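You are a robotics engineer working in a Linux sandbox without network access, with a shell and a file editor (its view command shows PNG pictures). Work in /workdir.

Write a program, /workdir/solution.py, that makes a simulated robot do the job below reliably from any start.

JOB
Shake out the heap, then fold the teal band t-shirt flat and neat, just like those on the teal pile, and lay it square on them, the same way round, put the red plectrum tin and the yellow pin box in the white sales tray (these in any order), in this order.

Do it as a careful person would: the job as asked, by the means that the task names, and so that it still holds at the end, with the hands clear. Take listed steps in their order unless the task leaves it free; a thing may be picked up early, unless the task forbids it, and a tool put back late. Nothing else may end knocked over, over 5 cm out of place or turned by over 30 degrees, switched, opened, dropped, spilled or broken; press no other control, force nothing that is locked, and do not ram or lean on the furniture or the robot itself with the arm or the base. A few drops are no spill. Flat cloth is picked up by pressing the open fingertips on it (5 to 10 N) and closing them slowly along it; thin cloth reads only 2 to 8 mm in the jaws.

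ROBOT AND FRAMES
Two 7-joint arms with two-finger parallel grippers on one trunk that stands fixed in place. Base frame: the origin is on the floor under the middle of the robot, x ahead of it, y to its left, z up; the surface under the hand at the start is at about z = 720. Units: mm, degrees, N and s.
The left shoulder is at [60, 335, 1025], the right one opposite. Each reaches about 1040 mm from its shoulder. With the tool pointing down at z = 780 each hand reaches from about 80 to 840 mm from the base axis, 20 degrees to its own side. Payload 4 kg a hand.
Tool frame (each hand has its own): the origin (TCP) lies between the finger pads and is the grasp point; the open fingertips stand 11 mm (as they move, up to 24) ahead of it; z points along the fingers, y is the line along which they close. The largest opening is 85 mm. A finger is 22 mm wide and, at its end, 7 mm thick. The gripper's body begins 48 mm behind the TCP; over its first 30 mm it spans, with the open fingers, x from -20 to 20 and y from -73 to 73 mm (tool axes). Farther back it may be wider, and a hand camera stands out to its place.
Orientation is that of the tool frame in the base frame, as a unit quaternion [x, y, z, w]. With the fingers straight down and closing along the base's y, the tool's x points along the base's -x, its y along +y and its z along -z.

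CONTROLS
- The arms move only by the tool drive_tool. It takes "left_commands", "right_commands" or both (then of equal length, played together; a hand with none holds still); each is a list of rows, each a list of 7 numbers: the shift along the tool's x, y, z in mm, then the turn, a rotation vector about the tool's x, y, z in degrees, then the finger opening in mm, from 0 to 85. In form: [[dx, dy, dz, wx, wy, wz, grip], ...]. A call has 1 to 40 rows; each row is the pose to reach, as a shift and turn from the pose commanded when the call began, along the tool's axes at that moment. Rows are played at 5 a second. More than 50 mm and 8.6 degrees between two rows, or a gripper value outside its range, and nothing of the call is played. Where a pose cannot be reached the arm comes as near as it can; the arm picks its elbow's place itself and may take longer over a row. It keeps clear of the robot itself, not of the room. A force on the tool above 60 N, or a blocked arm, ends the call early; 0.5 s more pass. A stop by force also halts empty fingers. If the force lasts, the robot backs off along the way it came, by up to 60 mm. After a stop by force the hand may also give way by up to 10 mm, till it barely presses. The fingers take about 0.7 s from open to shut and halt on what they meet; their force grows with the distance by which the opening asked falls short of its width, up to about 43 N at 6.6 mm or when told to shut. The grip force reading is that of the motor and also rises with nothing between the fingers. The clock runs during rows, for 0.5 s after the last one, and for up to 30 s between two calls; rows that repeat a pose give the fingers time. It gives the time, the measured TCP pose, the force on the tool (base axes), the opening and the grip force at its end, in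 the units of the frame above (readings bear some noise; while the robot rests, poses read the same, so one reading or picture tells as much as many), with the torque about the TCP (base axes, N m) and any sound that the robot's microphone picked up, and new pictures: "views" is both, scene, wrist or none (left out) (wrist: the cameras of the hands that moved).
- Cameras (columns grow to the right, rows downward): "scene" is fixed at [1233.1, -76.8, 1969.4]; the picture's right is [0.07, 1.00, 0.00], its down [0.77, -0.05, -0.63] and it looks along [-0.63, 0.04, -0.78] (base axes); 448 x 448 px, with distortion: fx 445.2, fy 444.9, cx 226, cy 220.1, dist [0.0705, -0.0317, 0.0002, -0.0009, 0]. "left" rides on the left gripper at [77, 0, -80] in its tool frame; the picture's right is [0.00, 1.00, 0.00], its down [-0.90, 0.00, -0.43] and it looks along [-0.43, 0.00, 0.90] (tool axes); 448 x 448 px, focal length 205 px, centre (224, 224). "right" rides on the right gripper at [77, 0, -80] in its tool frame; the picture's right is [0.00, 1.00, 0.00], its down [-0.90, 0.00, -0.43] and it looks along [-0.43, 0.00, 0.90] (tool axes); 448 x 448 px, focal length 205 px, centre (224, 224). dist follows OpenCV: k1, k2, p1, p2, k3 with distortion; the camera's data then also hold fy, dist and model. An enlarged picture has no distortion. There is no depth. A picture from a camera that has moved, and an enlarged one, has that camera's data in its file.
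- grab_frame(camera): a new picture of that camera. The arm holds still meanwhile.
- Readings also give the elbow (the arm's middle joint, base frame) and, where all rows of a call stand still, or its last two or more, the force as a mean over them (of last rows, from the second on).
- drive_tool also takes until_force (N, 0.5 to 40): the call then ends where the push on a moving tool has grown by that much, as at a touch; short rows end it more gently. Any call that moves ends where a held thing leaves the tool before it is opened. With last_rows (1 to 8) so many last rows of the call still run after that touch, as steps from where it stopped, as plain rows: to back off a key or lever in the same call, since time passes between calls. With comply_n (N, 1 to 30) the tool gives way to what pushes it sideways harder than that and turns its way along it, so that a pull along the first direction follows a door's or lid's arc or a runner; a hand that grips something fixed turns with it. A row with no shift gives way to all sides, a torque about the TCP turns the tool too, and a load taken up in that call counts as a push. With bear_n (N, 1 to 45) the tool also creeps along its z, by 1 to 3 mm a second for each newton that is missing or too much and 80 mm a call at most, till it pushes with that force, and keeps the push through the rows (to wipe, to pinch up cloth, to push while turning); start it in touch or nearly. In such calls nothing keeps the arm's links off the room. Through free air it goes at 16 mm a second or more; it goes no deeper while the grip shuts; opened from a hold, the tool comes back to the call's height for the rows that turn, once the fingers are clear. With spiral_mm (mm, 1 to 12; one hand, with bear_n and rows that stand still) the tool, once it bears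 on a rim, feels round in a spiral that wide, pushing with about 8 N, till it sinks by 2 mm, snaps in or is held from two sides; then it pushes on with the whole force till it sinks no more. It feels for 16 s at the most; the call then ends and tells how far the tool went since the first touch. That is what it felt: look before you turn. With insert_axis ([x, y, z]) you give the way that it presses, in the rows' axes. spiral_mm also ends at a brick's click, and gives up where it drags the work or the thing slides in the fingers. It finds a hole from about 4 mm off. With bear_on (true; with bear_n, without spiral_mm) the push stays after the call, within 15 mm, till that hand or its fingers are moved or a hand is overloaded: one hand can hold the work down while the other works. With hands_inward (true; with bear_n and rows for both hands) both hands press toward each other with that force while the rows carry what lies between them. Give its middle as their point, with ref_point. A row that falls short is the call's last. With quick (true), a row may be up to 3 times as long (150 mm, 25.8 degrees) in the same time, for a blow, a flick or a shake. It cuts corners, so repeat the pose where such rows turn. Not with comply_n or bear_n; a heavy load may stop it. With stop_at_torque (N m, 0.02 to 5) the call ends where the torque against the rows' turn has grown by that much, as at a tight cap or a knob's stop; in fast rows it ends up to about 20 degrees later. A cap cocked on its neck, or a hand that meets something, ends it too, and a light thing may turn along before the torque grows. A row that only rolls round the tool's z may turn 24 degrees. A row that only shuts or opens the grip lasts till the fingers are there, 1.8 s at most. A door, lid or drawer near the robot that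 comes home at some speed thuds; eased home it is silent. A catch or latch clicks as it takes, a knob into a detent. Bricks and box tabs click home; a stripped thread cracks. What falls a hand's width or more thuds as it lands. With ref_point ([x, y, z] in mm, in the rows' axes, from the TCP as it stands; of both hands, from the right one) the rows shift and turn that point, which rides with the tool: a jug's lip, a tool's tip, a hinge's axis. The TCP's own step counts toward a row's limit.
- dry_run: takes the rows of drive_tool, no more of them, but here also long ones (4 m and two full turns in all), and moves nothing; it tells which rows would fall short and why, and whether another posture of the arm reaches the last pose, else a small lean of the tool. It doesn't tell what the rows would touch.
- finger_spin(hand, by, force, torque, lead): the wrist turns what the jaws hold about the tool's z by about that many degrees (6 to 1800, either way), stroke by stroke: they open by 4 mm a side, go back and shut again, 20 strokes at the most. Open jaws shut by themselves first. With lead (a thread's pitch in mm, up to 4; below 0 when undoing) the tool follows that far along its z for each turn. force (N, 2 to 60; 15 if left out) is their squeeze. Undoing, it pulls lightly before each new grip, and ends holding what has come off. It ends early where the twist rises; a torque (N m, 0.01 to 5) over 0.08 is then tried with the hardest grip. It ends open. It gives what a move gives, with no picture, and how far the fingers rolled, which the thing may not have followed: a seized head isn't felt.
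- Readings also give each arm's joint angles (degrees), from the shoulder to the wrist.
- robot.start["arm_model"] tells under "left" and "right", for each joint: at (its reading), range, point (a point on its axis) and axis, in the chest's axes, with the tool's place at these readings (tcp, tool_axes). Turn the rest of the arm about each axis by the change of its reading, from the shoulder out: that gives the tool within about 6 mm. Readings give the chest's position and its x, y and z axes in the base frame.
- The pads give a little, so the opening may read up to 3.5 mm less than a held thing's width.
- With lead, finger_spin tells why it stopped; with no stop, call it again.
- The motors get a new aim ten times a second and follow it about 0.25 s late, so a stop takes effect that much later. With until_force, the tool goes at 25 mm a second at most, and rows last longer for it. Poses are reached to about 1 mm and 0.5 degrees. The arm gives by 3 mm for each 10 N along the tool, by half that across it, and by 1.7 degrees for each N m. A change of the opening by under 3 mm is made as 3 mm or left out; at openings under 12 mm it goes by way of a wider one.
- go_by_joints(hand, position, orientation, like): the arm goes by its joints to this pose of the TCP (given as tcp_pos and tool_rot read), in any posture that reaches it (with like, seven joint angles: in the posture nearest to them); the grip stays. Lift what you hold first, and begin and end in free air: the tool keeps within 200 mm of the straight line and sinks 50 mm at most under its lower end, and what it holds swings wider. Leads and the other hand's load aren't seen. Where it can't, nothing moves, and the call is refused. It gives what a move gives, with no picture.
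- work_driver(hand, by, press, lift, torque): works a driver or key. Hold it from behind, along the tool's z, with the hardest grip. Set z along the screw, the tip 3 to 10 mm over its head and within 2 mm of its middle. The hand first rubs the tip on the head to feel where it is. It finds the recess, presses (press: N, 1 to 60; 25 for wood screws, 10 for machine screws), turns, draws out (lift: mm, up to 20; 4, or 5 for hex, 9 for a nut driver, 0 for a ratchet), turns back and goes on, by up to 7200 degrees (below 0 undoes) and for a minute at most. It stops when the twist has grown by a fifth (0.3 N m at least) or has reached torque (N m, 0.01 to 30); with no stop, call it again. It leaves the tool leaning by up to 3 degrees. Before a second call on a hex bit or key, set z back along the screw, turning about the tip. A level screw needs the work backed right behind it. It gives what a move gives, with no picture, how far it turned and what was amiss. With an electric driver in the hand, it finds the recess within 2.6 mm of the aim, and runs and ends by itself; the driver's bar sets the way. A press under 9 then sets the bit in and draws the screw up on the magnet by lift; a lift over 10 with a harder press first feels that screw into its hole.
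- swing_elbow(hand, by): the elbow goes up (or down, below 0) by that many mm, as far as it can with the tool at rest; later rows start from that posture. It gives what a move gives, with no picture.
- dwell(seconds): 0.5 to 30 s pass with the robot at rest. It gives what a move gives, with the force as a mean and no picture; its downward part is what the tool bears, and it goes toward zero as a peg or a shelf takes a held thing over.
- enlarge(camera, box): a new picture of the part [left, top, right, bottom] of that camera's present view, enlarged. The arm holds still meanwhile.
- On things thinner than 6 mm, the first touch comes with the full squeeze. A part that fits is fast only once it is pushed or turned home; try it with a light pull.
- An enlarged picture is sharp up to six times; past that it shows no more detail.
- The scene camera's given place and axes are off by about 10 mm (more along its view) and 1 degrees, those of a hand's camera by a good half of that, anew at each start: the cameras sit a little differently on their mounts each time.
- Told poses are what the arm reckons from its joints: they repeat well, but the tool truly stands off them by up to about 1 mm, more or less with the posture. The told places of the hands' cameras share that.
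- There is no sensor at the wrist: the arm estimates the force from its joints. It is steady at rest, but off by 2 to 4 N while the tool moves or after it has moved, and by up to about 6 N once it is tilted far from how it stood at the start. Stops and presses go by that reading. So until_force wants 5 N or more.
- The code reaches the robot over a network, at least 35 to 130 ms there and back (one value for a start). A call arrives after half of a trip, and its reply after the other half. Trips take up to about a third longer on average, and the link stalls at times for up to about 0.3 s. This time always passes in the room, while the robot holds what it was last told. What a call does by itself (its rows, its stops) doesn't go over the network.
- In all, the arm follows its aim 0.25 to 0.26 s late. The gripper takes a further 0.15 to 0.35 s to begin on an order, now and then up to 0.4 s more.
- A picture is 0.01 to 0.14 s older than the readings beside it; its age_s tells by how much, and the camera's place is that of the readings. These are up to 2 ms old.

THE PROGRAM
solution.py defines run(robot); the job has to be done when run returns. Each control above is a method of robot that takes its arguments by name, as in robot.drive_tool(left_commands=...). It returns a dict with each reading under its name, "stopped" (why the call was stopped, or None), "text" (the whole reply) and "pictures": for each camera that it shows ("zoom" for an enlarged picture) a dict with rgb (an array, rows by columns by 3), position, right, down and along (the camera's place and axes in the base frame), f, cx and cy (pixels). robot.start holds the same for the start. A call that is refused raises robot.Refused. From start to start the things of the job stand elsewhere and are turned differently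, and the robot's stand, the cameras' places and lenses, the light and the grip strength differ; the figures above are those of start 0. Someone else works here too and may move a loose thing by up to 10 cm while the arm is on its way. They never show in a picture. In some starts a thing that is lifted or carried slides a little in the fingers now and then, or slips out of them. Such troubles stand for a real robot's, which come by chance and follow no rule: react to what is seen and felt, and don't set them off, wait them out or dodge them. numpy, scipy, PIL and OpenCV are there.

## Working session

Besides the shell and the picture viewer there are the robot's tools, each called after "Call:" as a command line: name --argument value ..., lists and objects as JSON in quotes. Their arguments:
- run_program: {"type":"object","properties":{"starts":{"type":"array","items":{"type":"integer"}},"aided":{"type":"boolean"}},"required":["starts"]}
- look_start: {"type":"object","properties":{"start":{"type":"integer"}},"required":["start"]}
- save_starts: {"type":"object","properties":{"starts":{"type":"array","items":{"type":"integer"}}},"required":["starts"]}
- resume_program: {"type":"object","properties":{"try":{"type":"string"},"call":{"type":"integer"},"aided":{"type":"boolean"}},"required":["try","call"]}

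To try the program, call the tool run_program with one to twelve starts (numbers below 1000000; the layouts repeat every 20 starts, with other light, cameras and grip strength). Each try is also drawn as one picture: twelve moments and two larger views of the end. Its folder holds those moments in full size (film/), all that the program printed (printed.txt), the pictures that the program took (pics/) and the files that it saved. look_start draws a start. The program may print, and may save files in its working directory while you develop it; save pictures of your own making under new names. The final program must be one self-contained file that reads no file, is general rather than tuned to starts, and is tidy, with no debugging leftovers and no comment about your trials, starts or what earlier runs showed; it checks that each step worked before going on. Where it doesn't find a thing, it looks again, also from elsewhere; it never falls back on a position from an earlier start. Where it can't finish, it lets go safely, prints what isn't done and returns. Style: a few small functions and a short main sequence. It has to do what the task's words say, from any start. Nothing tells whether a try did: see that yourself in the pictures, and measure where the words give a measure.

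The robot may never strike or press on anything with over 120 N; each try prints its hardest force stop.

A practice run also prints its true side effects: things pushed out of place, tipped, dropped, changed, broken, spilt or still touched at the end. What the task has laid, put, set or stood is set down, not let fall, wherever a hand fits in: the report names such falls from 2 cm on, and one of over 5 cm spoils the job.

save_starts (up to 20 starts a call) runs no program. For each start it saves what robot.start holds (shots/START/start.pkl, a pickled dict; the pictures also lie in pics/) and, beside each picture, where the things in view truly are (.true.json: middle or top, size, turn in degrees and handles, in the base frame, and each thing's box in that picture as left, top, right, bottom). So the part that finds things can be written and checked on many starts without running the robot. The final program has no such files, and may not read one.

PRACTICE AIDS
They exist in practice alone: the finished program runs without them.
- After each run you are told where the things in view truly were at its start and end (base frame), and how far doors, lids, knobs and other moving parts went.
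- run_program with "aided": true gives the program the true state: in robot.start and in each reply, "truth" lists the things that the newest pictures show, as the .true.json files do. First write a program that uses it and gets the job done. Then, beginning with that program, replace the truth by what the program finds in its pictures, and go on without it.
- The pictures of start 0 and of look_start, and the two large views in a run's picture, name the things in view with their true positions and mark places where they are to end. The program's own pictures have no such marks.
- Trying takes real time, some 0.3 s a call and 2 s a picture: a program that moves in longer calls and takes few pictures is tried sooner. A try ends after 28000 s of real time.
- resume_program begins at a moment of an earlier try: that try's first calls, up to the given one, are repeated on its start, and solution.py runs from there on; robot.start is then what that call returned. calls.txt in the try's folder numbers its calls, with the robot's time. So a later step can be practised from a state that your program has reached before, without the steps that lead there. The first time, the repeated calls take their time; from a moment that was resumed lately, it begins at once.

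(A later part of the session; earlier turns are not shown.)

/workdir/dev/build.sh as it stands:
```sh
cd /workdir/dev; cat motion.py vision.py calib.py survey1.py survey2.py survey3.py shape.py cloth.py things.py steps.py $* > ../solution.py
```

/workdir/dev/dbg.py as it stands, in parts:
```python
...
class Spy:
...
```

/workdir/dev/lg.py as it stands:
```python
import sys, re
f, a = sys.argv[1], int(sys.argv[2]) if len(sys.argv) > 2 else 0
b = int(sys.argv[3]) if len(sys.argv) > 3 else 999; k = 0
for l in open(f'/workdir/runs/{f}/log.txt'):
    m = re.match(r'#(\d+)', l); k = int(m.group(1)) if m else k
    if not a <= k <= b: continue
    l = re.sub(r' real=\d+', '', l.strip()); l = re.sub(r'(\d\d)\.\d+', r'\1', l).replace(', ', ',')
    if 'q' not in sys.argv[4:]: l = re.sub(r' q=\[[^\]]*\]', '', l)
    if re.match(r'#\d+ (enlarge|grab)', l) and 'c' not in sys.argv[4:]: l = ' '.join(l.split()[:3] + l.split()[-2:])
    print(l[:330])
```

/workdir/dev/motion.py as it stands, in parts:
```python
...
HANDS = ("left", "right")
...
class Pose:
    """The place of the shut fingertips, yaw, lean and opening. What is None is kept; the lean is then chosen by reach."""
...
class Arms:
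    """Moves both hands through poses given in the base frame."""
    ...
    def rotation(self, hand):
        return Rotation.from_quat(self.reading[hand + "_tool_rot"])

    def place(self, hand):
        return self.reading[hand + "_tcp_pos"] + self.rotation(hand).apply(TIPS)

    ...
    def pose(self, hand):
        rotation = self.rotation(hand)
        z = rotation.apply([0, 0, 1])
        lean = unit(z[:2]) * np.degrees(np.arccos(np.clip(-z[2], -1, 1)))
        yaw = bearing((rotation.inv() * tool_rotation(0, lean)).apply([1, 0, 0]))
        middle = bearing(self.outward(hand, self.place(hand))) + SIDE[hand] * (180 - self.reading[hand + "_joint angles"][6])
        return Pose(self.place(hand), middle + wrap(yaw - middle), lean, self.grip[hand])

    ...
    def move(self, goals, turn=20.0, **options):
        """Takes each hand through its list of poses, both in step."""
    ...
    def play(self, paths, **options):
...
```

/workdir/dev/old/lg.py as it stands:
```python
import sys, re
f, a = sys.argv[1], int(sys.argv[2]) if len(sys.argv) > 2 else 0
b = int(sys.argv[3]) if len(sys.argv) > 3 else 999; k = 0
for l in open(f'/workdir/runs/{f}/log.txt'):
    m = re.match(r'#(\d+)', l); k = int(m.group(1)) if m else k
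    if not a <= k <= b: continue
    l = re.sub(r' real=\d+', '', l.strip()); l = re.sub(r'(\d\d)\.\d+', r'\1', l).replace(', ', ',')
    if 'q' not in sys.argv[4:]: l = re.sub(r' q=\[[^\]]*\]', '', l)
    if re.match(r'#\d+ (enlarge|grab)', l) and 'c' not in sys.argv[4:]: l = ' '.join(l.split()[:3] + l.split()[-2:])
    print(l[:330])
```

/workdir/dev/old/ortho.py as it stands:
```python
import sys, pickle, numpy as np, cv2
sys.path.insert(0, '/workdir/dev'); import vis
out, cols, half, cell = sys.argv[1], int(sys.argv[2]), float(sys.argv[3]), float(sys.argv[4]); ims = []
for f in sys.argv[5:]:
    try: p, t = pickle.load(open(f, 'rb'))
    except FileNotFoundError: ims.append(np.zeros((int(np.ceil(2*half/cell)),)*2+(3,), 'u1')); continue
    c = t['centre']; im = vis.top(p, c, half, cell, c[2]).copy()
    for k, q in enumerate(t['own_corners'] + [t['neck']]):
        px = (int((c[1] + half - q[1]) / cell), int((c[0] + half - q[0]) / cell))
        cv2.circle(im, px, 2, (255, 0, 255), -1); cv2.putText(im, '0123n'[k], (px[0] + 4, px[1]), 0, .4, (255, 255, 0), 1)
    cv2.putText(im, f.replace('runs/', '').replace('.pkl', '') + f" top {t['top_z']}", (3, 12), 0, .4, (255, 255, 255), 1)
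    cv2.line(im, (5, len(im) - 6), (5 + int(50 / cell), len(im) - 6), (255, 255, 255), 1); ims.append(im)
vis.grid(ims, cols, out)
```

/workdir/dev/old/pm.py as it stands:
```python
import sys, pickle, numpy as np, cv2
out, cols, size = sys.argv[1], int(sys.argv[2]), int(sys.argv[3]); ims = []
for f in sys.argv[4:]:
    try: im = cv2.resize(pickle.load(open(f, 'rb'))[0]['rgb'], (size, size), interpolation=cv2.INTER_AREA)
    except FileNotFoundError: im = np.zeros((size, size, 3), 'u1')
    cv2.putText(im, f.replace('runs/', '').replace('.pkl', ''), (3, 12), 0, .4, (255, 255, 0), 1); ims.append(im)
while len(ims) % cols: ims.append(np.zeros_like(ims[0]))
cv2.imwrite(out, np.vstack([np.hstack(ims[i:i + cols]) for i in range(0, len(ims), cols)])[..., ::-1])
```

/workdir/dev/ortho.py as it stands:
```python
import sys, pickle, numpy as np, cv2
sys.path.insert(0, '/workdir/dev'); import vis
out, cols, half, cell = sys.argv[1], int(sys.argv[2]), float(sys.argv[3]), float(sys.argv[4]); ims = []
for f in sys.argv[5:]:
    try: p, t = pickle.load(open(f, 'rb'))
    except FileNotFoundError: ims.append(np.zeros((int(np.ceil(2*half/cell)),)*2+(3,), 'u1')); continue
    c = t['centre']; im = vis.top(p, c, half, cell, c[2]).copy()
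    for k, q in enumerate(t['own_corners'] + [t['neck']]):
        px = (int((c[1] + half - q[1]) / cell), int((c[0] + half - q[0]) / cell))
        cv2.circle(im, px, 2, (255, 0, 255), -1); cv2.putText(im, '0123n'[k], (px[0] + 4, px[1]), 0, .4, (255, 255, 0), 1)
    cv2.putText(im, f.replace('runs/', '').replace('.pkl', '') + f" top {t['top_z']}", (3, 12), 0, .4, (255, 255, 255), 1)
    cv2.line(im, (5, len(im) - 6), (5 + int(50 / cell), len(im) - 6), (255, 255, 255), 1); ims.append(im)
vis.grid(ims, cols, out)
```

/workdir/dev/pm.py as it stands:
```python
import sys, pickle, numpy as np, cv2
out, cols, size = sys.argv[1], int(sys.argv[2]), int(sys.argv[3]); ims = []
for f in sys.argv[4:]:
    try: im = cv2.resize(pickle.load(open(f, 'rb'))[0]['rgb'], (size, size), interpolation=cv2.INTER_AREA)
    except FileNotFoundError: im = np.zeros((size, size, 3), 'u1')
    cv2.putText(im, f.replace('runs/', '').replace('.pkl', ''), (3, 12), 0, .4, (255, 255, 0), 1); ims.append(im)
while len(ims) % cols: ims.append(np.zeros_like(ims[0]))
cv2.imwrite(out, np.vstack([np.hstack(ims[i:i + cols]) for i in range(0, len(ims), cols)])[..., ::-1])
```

```bash
cd /workdir; rm -f v/b.png; python dev/ortho.py v/b.png 4 300 1.5 runs/022_start0/pic0{47,55,63,71}.pkl runs/022_start5/pic0{47,55,65,75}.pkl runs/022_start7/pic0{47,55,63,71}.pkl; python dev/lg.py 022_start0 46 57 c q
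```

```text
#46 t=82 n=5 l [539,147,1140] F[-1.0,-0.6,-1.4] o=85 q=[8,19,-4,69,-16,81,-10] r [535,-139,1139] F[0.1,-0.9,0.0] o=85 q=[-14,23,-43,69,2,78,-25] @shake_out/look
#47 enlarge left [[522,54,724],[555,-248,732],[834,-286,740],[850,154,721]] [789,-69,722] 0.74 754 @shake_out/look
#48 enlarge right [[522,54,724],[555,-248,732],[834,-286,740],[850,154,721]] [789,-69,722] 0.74 754 @shake_out/look
likeness 1.01 [ 1. -0.]
likeness 0.6 [-1.  0.]
#49 t=85 n=5 l [534,37,748] F[-0.6,0.7,-0.5] o=36 q=[32,53,2,82,-2,45,-36] r [563,-226,747] F[-0.2,-1.8,0.2] o=36 q=[-4,52,-25,91,29,43,-28] @shake_out/lay_from_hem/pinch
#50 t=86 n=3 l [534,36,744] F[-2.0,0.9,7.6] o=36 q=[32,53,1,82,-2,44,-36] r [564,-226,744] F[-1.7,-2.4,8.2] o=36 q=[-4,53,-25,91,29,43,-28] @shake_out/lay_from_hem/pinch
#51 t=89 n=9 l [535,34,745] F[0.7,-0.6,7.1] o=4.0 q=[32,53,2,82,-2,44,-36] r [564,-223,746] F[0.8,1.1,7.6] o=5.2 q=[-3,52,-25,91,29,43,-28] @shake_out/lay_from_hem/pinch
#52 t=96 n=30 l [803,136,751] F[-0.6,-2.5,-0.7] o=4.0 q=[15,74,3,31,-3,64,-12] r [801,-135,749] F[-1.4,1.7,-0.2] o=4.8 q=[9,76,-25,32,27,64,-24] @shake_out/lay_from_hem
#53 t=98 n=6 l [802,138,824] F[0.6,0.6,-1.0] o=36 q=[15,67,3,34,-3,65,-13] r [801,-138,825] F[-0.5,-1.8,-1.3] o=36 q=[9,70,-25,32,26,69,-24] @shake_out/lay_from_hem/let_go
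#54 t=100 n=5 l [538,147,1139] F[0.4,-0.2,-1.0] o=85 q=[6,19,-6,70,-15,81,-10] r [534,-140,1140] F[-0.8,-1.4,0.5] o=85 q=[-16,24,-46,70,3,78,-26] @shake_out/look
#55 enlarge left [[803,139,726],[792,-149,740],[545,-225,726],[536,201,723]] [448,11,722] 0.85 757 @shake_out/look
#56 enlarge right [[803,139,726],[792,-149,740],[545,-225,726],[536,201,723]] [448,11,722] 0.85 757 @shake_out/look
likeness 0.91 [ 1. -0.]
likeness 1.01 [-1.  0.]
flat False [453.  10.] -0.7 print False
#57 t=103 n=5 l [819,131,754] F[0.6,0.1,1.4] o=36 q=[17,74,4,32,0,59,-15] r [808,-130,753] F[0.1,-0.4,1.8] o=36 q=[12,76,-23,30,29,64,-27] @shake_out/lay_from_hem/pinch
```

View /workdir/v/b.png

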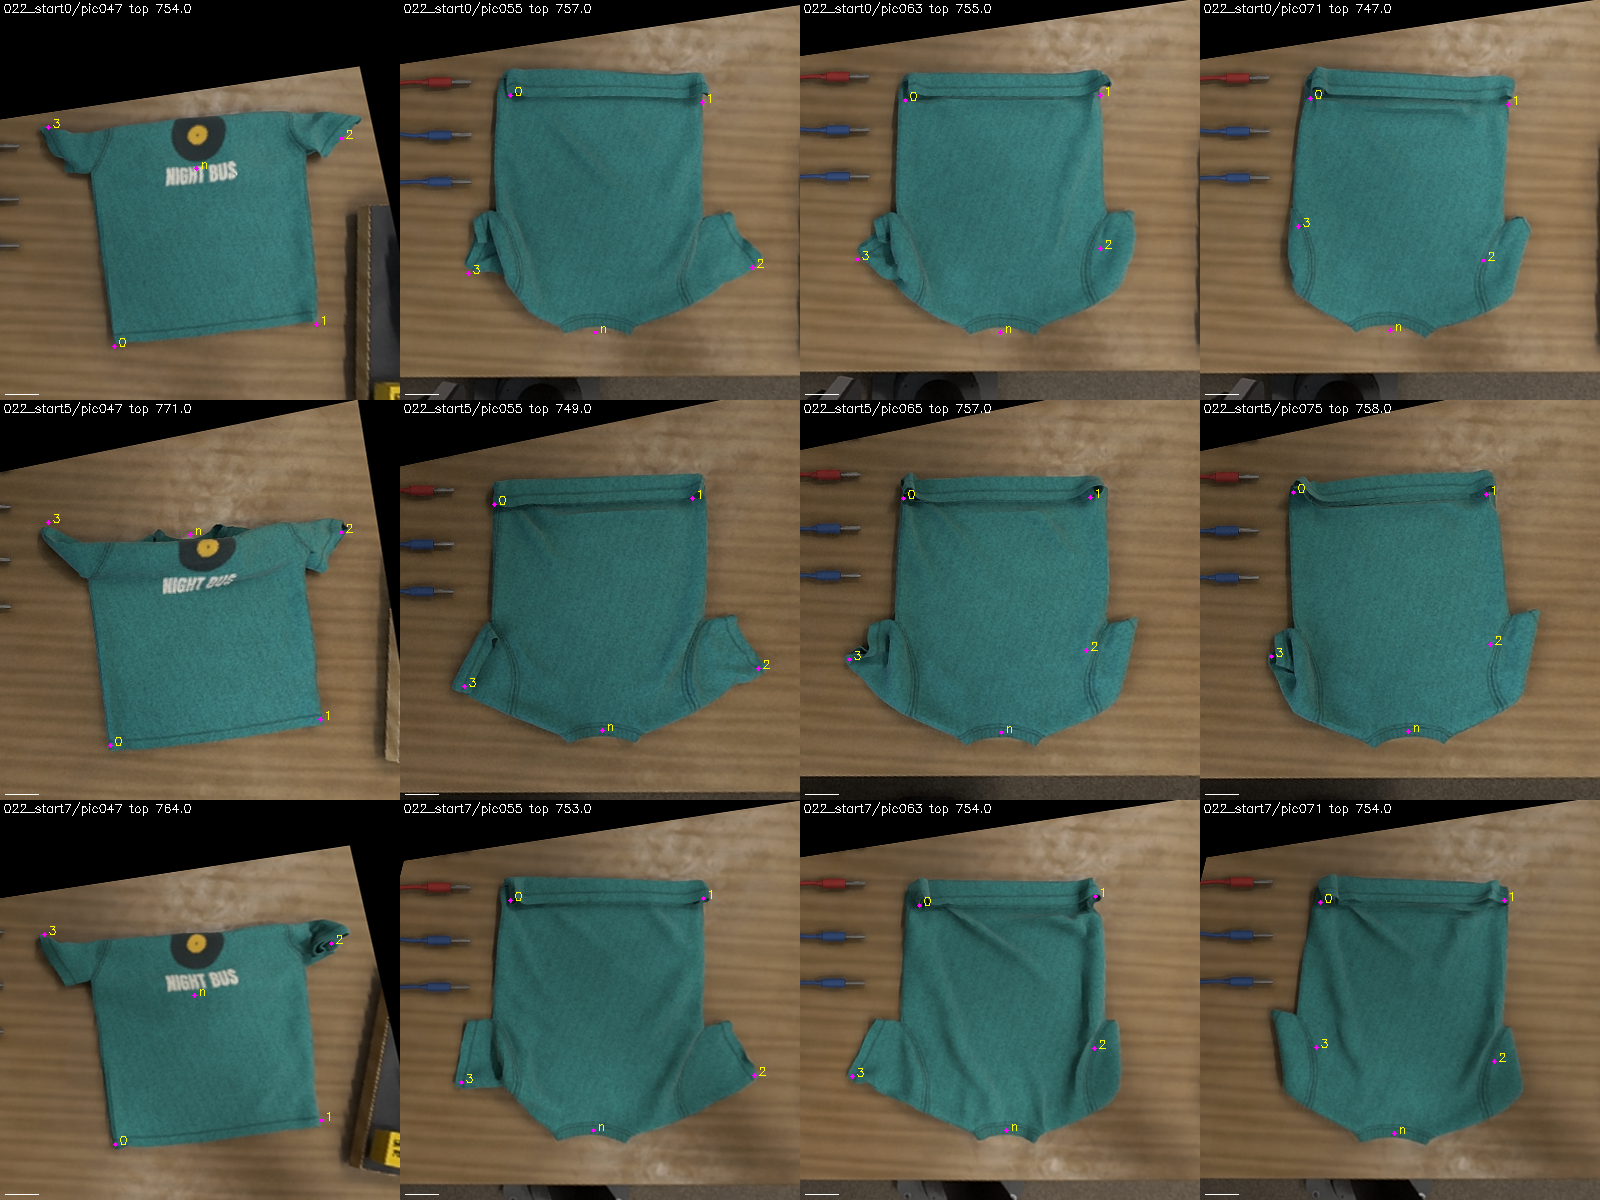

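```bash
cd /workdir; python dev/lg.py 022_start9 24 40 q; python dev/lg.py 022_start9 62 90 | grep -v "^#.* t=" ; python dev/lg.py 022_start0 124 140 | grep -v "^#.* t="; python dev/lg.py 022_start5 55 64 q
```

```text
#24 t=35 n=8 l [374,112,799] F[1.1,-1.0,0.0] o=4.3 q=[48,33,19,118,-19,32,-16] @take_heap
#25 t=38 n=10 l [395,-331,1102] F[0.9,-1.0,-1.2] o=4.0 q=[65,46,7,32,-6,77,2] r [436,-455,1124] F[-0.2,-0.5,0.0] o=85 q=[-51,8,-37,86,5,80,-4] @shake_out/string_out
#26 t=41 n=10 l [395,-331,1101] F[2.0,-0.5,0.6] o=4.0 q=[65,46,8,32,-7,77,3] @shake_out/string_out/shake
#27 t=44 n=9 l [402,-86,769] F[0.2,0.2,0.5] o=4.0 q=[56,49,9,87,-9,45,8] @shake_out/string_out
#28 t=46 n=6 l [401,-86,844] F[2.1,-2.0,-0.4] o=36 q=[56,42,9,84,-7,55,6] @shake_out/string_out/let_go
#29 t=49 n=4 l [321,-298,1037] F[1.1,-0.9,1.2] o=85 q=[81,53,44,31,-29,93,-59] @shake_out/string_out/look
#30 enlarge left 782 @shake_out/string_out/look
#31 t=51 n=7 l [312,-294,752] F[1.1,-1.0,1.4] o=36 q=[57,71,-34,47,34,70,17] r [436,-454,1125] F[0.4,0.3,1.0] o=85 q=[-51,8,-37,86,5,80,-3] @shake_out/string_out/pinch_tips/pinch
#32 t=52 n=3 l [312,-293,745] F[0.6,0.0,7.5] o=36 q=[57,71,-34,47,34,69,17] @shake_out/string_out/pinch_tips/pinch
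#33 t=55 n=9 l [313,-293,746] F[0.2,-1.5,7.7] o=4.3 q=[57,71,-34,47,34,69,17] @shake_out/string_out/pinch_tips/pinch
#34 t=58 n=9 l [393,-394,1286] F[0.0,3.8,-4.4] o=4.3 q=[56,40,-34,30,30,60,-8] r [436,-457,1124] F[1.8,-4.7,3.0] o=85 q=[-53,9,-40,85,6,81,-4] @shake_out/string_out
#35 t=58 n=10 l [393,-394,1308] F[-0.4,1.4,-0.6] o=4.3 q=[56,39,-34,30,30,59,-8] !left hand out of reach,approached as far as the arm can: row 1 (row 1: the arm would meet the other arm; short by 15 mm and 2.0 degrees) @shake_out/string_out/shake
PRINT Starting the shirt again,as the left hand fell short of [ 402. -412. 1273.].
#36 t=63 n=16 l [506,-47,791] F[0.2,-1.6,0.4] o=4.3 q=[26,56,-29,73,28,58,7] @set_down
#37 t=66 n=5 l [507,-47,861] F[1.5,0.1,-0.5] o=50 q=[25,50,-31,70,25,66,9] r [432,-454,1193] F[-0.2,-1.2,0.6] o=49 q=[-57,0,-37,82,-1,81,2] @set_down
PRINT GAVE UP the shirt is not folded and on the pile
#38 t=69 n=5 r [327,-784,992] F[1.2,1.4,0.2] o=85 q=[-78,34,-25,74,7,73,72] @fill_tray/find_thing
#39 enlarge right 828 @fill_tray/find_thing
found white sales tray [ 417 -814] 107
#40 t=71 n=2 r [324,-786,990] F[0.0,-0.5,-0.5] o=85 q=[-78,34,-25,74,7,73,73] @fill_tray/find_thing
#63 enlarge right 828 @fill_tray/find_thing
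found red plectrum tin [ 426 -838] 180
#65 enlarge right 828 @fill_tray/find_thing
found yellow pin box [ 361 -653] 16
#67 enlarge right 828 @fill_tray/find_thing
found yellow pin box [ 362 -653] 17
#75 enlarge right 828 @fill_tray/find_thing
#77 enlarge right 828 @fill_tray/find_thing
#79 enlarge right 828 @fill_tray/find_thing
#81 enlarge right 828 @fill_tray/find_thing
PRINT Not done: the white sales tray is not in sight.
#128 enlarge right 750 @fill_tray/find_thing
#130 enlarge right 750 @fill_tray/find_thing
#132 enlarge right 750 @fill_tray/find_thing
#134 enlarge right 750 @fill_tray/find_thing
PRINT Not done: the white sales tray is not in sight.
#55 enlarge left 749 @shake_out/look
#56 enlarge right 749 @shake_out/look
likeness 0.88 [1. 0.]
likeness 1.01 [-1. -0.]
flat False [656. -13.] -0.3 print False
#57 t=114 n=6 l [998,124,744] F[0.0,-1.5,0.6] o=36 q=[21,87,22,33,40,3,-67] r [1011,-141,745] F[0.3,4.1,2.0] o=36 q=[16,88,14,29,28,3,-45] @shake_out/lay_from_hem/pinch
#58 t=115 n=3 l [1003,123,743] F[-1.9,-1.5,2.5] o=36 q=[20,88,18,30,41,5,-65] r [1017,-140,745] F[-0.5,4.1,5.9] o=36 q=[15,90,10,25,29,6,-42] @shake_out/lay_from_hem/pinch
#59 t=116 n=3 l [1006,123,743] F[-2.4,-1.8,3.0] o=36 q=[19,89,16,28,42,6,-63] r [1020,-139,745] F[-1.4,3.4,5.5] o=36 q=[14,91,8,22,29,7,-40] @shake_out/lay_from_hem/pinch
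#60 t=118 n=3 l [1009,122,743] F[-1.9,-1.6,3.9] o=36 q=[18,90,14,27,42,7,-61] r [1022,-139,744] F[-2.7,4.3,6.4] o=36 q=[14,92,7,21,29,8,-39] @shake_out/lay_from_hem/pinch
#61 t=123 n=9 l [1022,118,743] F[-2.4,-4.5,7.2] o=4.4 q=[16,94,2,15,41,13,-48] r [1034,-136,745] F[-1.5,5.4,8.5] o=5.2 q=[13,99,-5,4,26,17,-24] @shake_out/lay_from_hem/pinch
#62 t=130 n=32 l [985,135,746] F[-1.4,-3.0,5.4] o=4.4 q=[8,85,-18,30,35,16,-25] r [989,-136,748] F[-1.3,3.9,6.3] o=4.8 q=[9,85,-11,28,20,16,-17] @shake_out/lay_from_hem
#63 t=134 n=6 l [984,138,812] F[-0.9,-1.1,-2.7] o=36 q=[7,78,-19,33,34,21,-24] r [989,-140,815] F[1.5,3.0,-2.0] o=35 q=[9,78,-11,31,20,21,-17] @shake_out/lay_from_hem/let_go
#64 t=137 n=5 l [698,144,1136] F[-0.5,0.3,1.6] o=85 q=[-1,45,-35,32,10,90,-21] r [701,-156,1133] F[0.3,2.9,1.2] o=85 q=[0,44,-26,32,2,90,-15] @shake_out/look
```

```bash
cd /workdir; rm -f v/b.png; python dev/pm.py v/b.png 4 400 runs/022_start0/pic{128,130}.pkl runs/022_start9/pic0{75,39}.pkl runs/022_start5/pic1{40,42}.pkl runs/022_start7/pic13{0,2}.pkl
```

```text
(no output)
```

View /workdir/v/b.png

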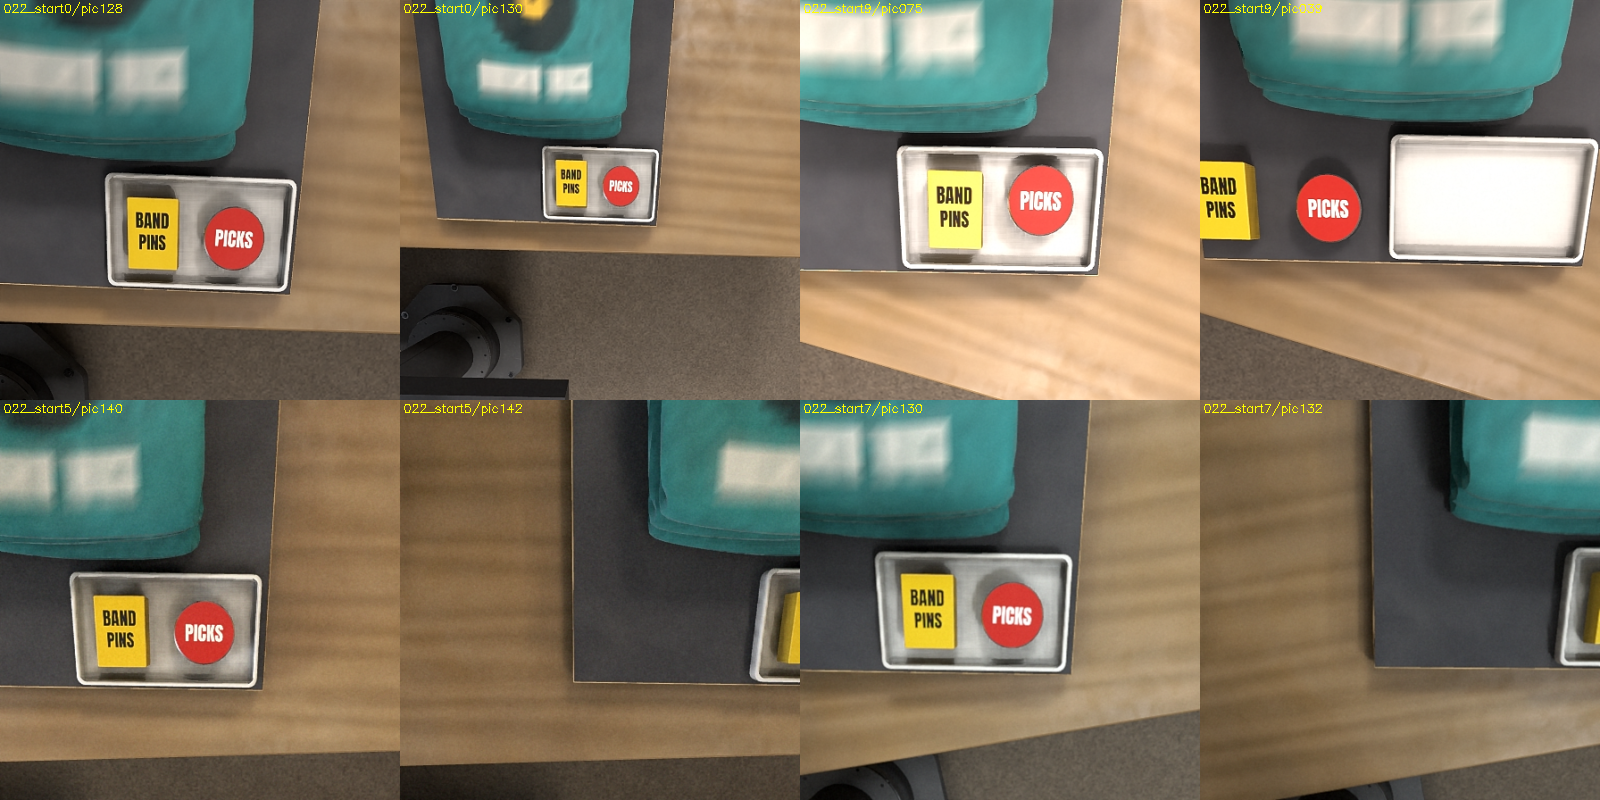

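```bash
cd /workdir; cat > dev/e1.py <<'E'
def run(robot):
    robot = Spy(robot); arms = Arms(robot)
    arms.move({"right": [Pose([800, -100, 800], -200, [50, 0], 36), Pose([800, -100, 740], None, [50, 0])]})
    axis = arms.rotation("right").inv().apply([0, 0, -1]).tolist()
    for k in range(3):
        try: r = arms.play({"right": [arms.pose("right")] * 3}, bear_n=8, insert_axis=axis); _print(r["right_tcp_pos"], r["right_ft_force"], r["text"].split("\n")[-3:])
        except robot.Refused as e: _print("refused", e); break
    p = arms.pose("right")
    r = arms.play({"right": [Pose(p.place, p.yaw, p.lean, o) for o in (30, 25, 20, 13, 0, 0, 0, 0)]}, bear_n=8, insert_axis=axis); _print(r["right_tcp_pos"], r["right_ft_force"])
    arms.move({"right": [Pose([800, -100, 800], -200, [50, 0], 36), Pose([800, -100, 740], None, [50, 0])], "left": [Pose([800, 150, 800], 180, [50, 0], 36), Pose([800, 150, 740], None, [50, 0])]})
    for k in range(2):
        try: r = arms.play({h: [arms.pose(h)] * 3 for h in HANDS}, bear_n=8, insert_axis=axis); _print([(r[h + "_tcp_pos"], r[h + "_ft_force"]) for h in HANDS])
        except robot.Refused as e: _print("refused", e); break
    arms.move({h: [Pose(arms.place(h) + [0, 0, 100])] for h in HANDS})
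E
sh dev/build.sh dbg.py e1.py
```

```text
(no output)
```

Call:
run_program --starts '[0]'

```text
start 0: the program ran to its end; ended at 19 s after 9 calls; force stops 0; side effects: none; picture: runs/023_start0/film.png
truly, at the start (base frame, mm): teal band t-shirt middle [496.0, 383.0, 751.0], its own corners (two of the hem, then the upper outer ends) [[521.0, 320.0, 722.0], [497.0, 374.0, 721.0], [577.0, 446.0, 721.0], [444.0, 307.0, 721.0]], the middle of its top edge [472.0, 482.0, 722.0], 20% lying open; red plectrum tin middle [440.0, -403.0, 758.0], turned -90.0 degrees; tray top [446.0, -507.0, 752.0], turned -90.0 degrees; yellow pin box middle [443.0, -335.0, 759.0], turned -90.0 degrees; folded teal t-shirt middle [610.0, -447.0, 800.0], turned -90.0 degrees; folded teal t-shirt middle [617.0, -441.0, 779.0], turned -89.0 degrees; folded teal t-shirt middle [610.0, -450.0, 758.0], turned -92.0 degrees; black merch board middle [564.0, -446.0, 734.0], turned -90.0 degrees; white sales tray middle [446.0, -507.0, 756.0], turned -90.0 degrees; blue lead plug middle [670.0, 247.0, 727.0], turned -178.0 degrees; blue lead plug middle [740.0, 247.0, 727.0], turned -1.0 degrees; blue jack lead middle [706.0, 400.0, 724.0]; red lead plug middle [820.0, 247.0, 727.0], turned -1.0 degrees
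truly, at the end (base frame, mm): teal band t-shirt middle [496.0, 383.0, 751.0], its own corners (two of the hem, then the upper outer ends) [[521.0, 320.0, 722.0], [497.0, 374.0, 721.0], [577.0, 446.0, 721.0], [444.0, 307.0, 721.0]], the middle of its top edge [472.0, 482.0, 722.0], 20% lying open; red plectrum tin middle [440.0, -403.0, 758.0], turned -90.0 degrees; tray top [446.0, -507.0, 752.0], turned -90.0 degrees; yellow pin box middle [443.0, -335.0, 759.0], turned -90.0 degrees; red lead plug middle [820.0, 247.0, 727.0], turned -1.0 degrees; blue lead plug middle [740.0, 247.0, 727.0], turned -1.0 degrees; red lead plug middle [880.0, 247.0, 727.0], turned -178.0 degrees; blue lead plug middle [670.0, 247.0, 727.0], turned -178.0 degrees; cable tester middle [990.0, 260.0, 740.0], turned -90.0 degrees; red jack lead middle [851.0, 398.0, 724.0]; cable tester battery middle [1050.0, 260.0, 741.0], turned -90.0 degrees; blue jack lead middle [706.0, 400.0, 724.0]; folded teal t-shirt middle [617.0, -441.0, 779.0], turned -89.0 degrees; folded teal t-shirt middle [610.0, -447.0, 800.0], turned -90.0 degrees; folded teal t-shirt middle [610.0, -450.0, 758.0], turned -92.0 degrees; black merch board middle [564.0, -446.0, 734.0], turned -90.0 degrees
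[781.5, -98.9, 748.2] [-1.7, -3.1, 3.0] ["right joints allow a turn about the tool's z of: [280.0, -360.0]", 'chest position: [-0.0, -0.0, 1024.8]', 'chest axes: [[1.0, 0.0, 0.0001], [0.0, 1.0, 0.0], [-0.0001, 0.0, 1.0]]']
[781.6, -99.0, 747.9] [-4.0, -3.6, 7.6] ["right joints allow a turn about the tool's z of: [280.0, -360.0]", 'chest position: [-0.2, -0.0, 1024.8]', 'chest axes: [[1.0, 0.0, 0.0003], [0.0, 1.0, 0.0], [-0.0003, 0.0, 1.0]]']
[781.6, -99.1, 747.9] [-4.4, -4.2, 8.0] ["right joints allow a turn about the tool's z of: [280.0, -360.0]", 'chest position: [-0.2, -0.0, 1024.8]', 'chest axes: [[1.0, 0.0, 0.0003], [0.0, 1.0, 0.0], [-0.0003, 0.0, 1.0]]']
[782.1, -101.1, 743.7] [-3.3, -3.4, 7.7]
[([782.7, 146.2, 746.2], [0.1, 0.5, -0.3]), ([781.2, -98.2, 747.9], [-4.1, -2.5, 6.6])]
[([783.7, 145.1, 742.4], [-1.9, 2.2, 6.4]), ([781.3, -98.1, 747.8], [-4.9, -3.4, 7.9])]
```

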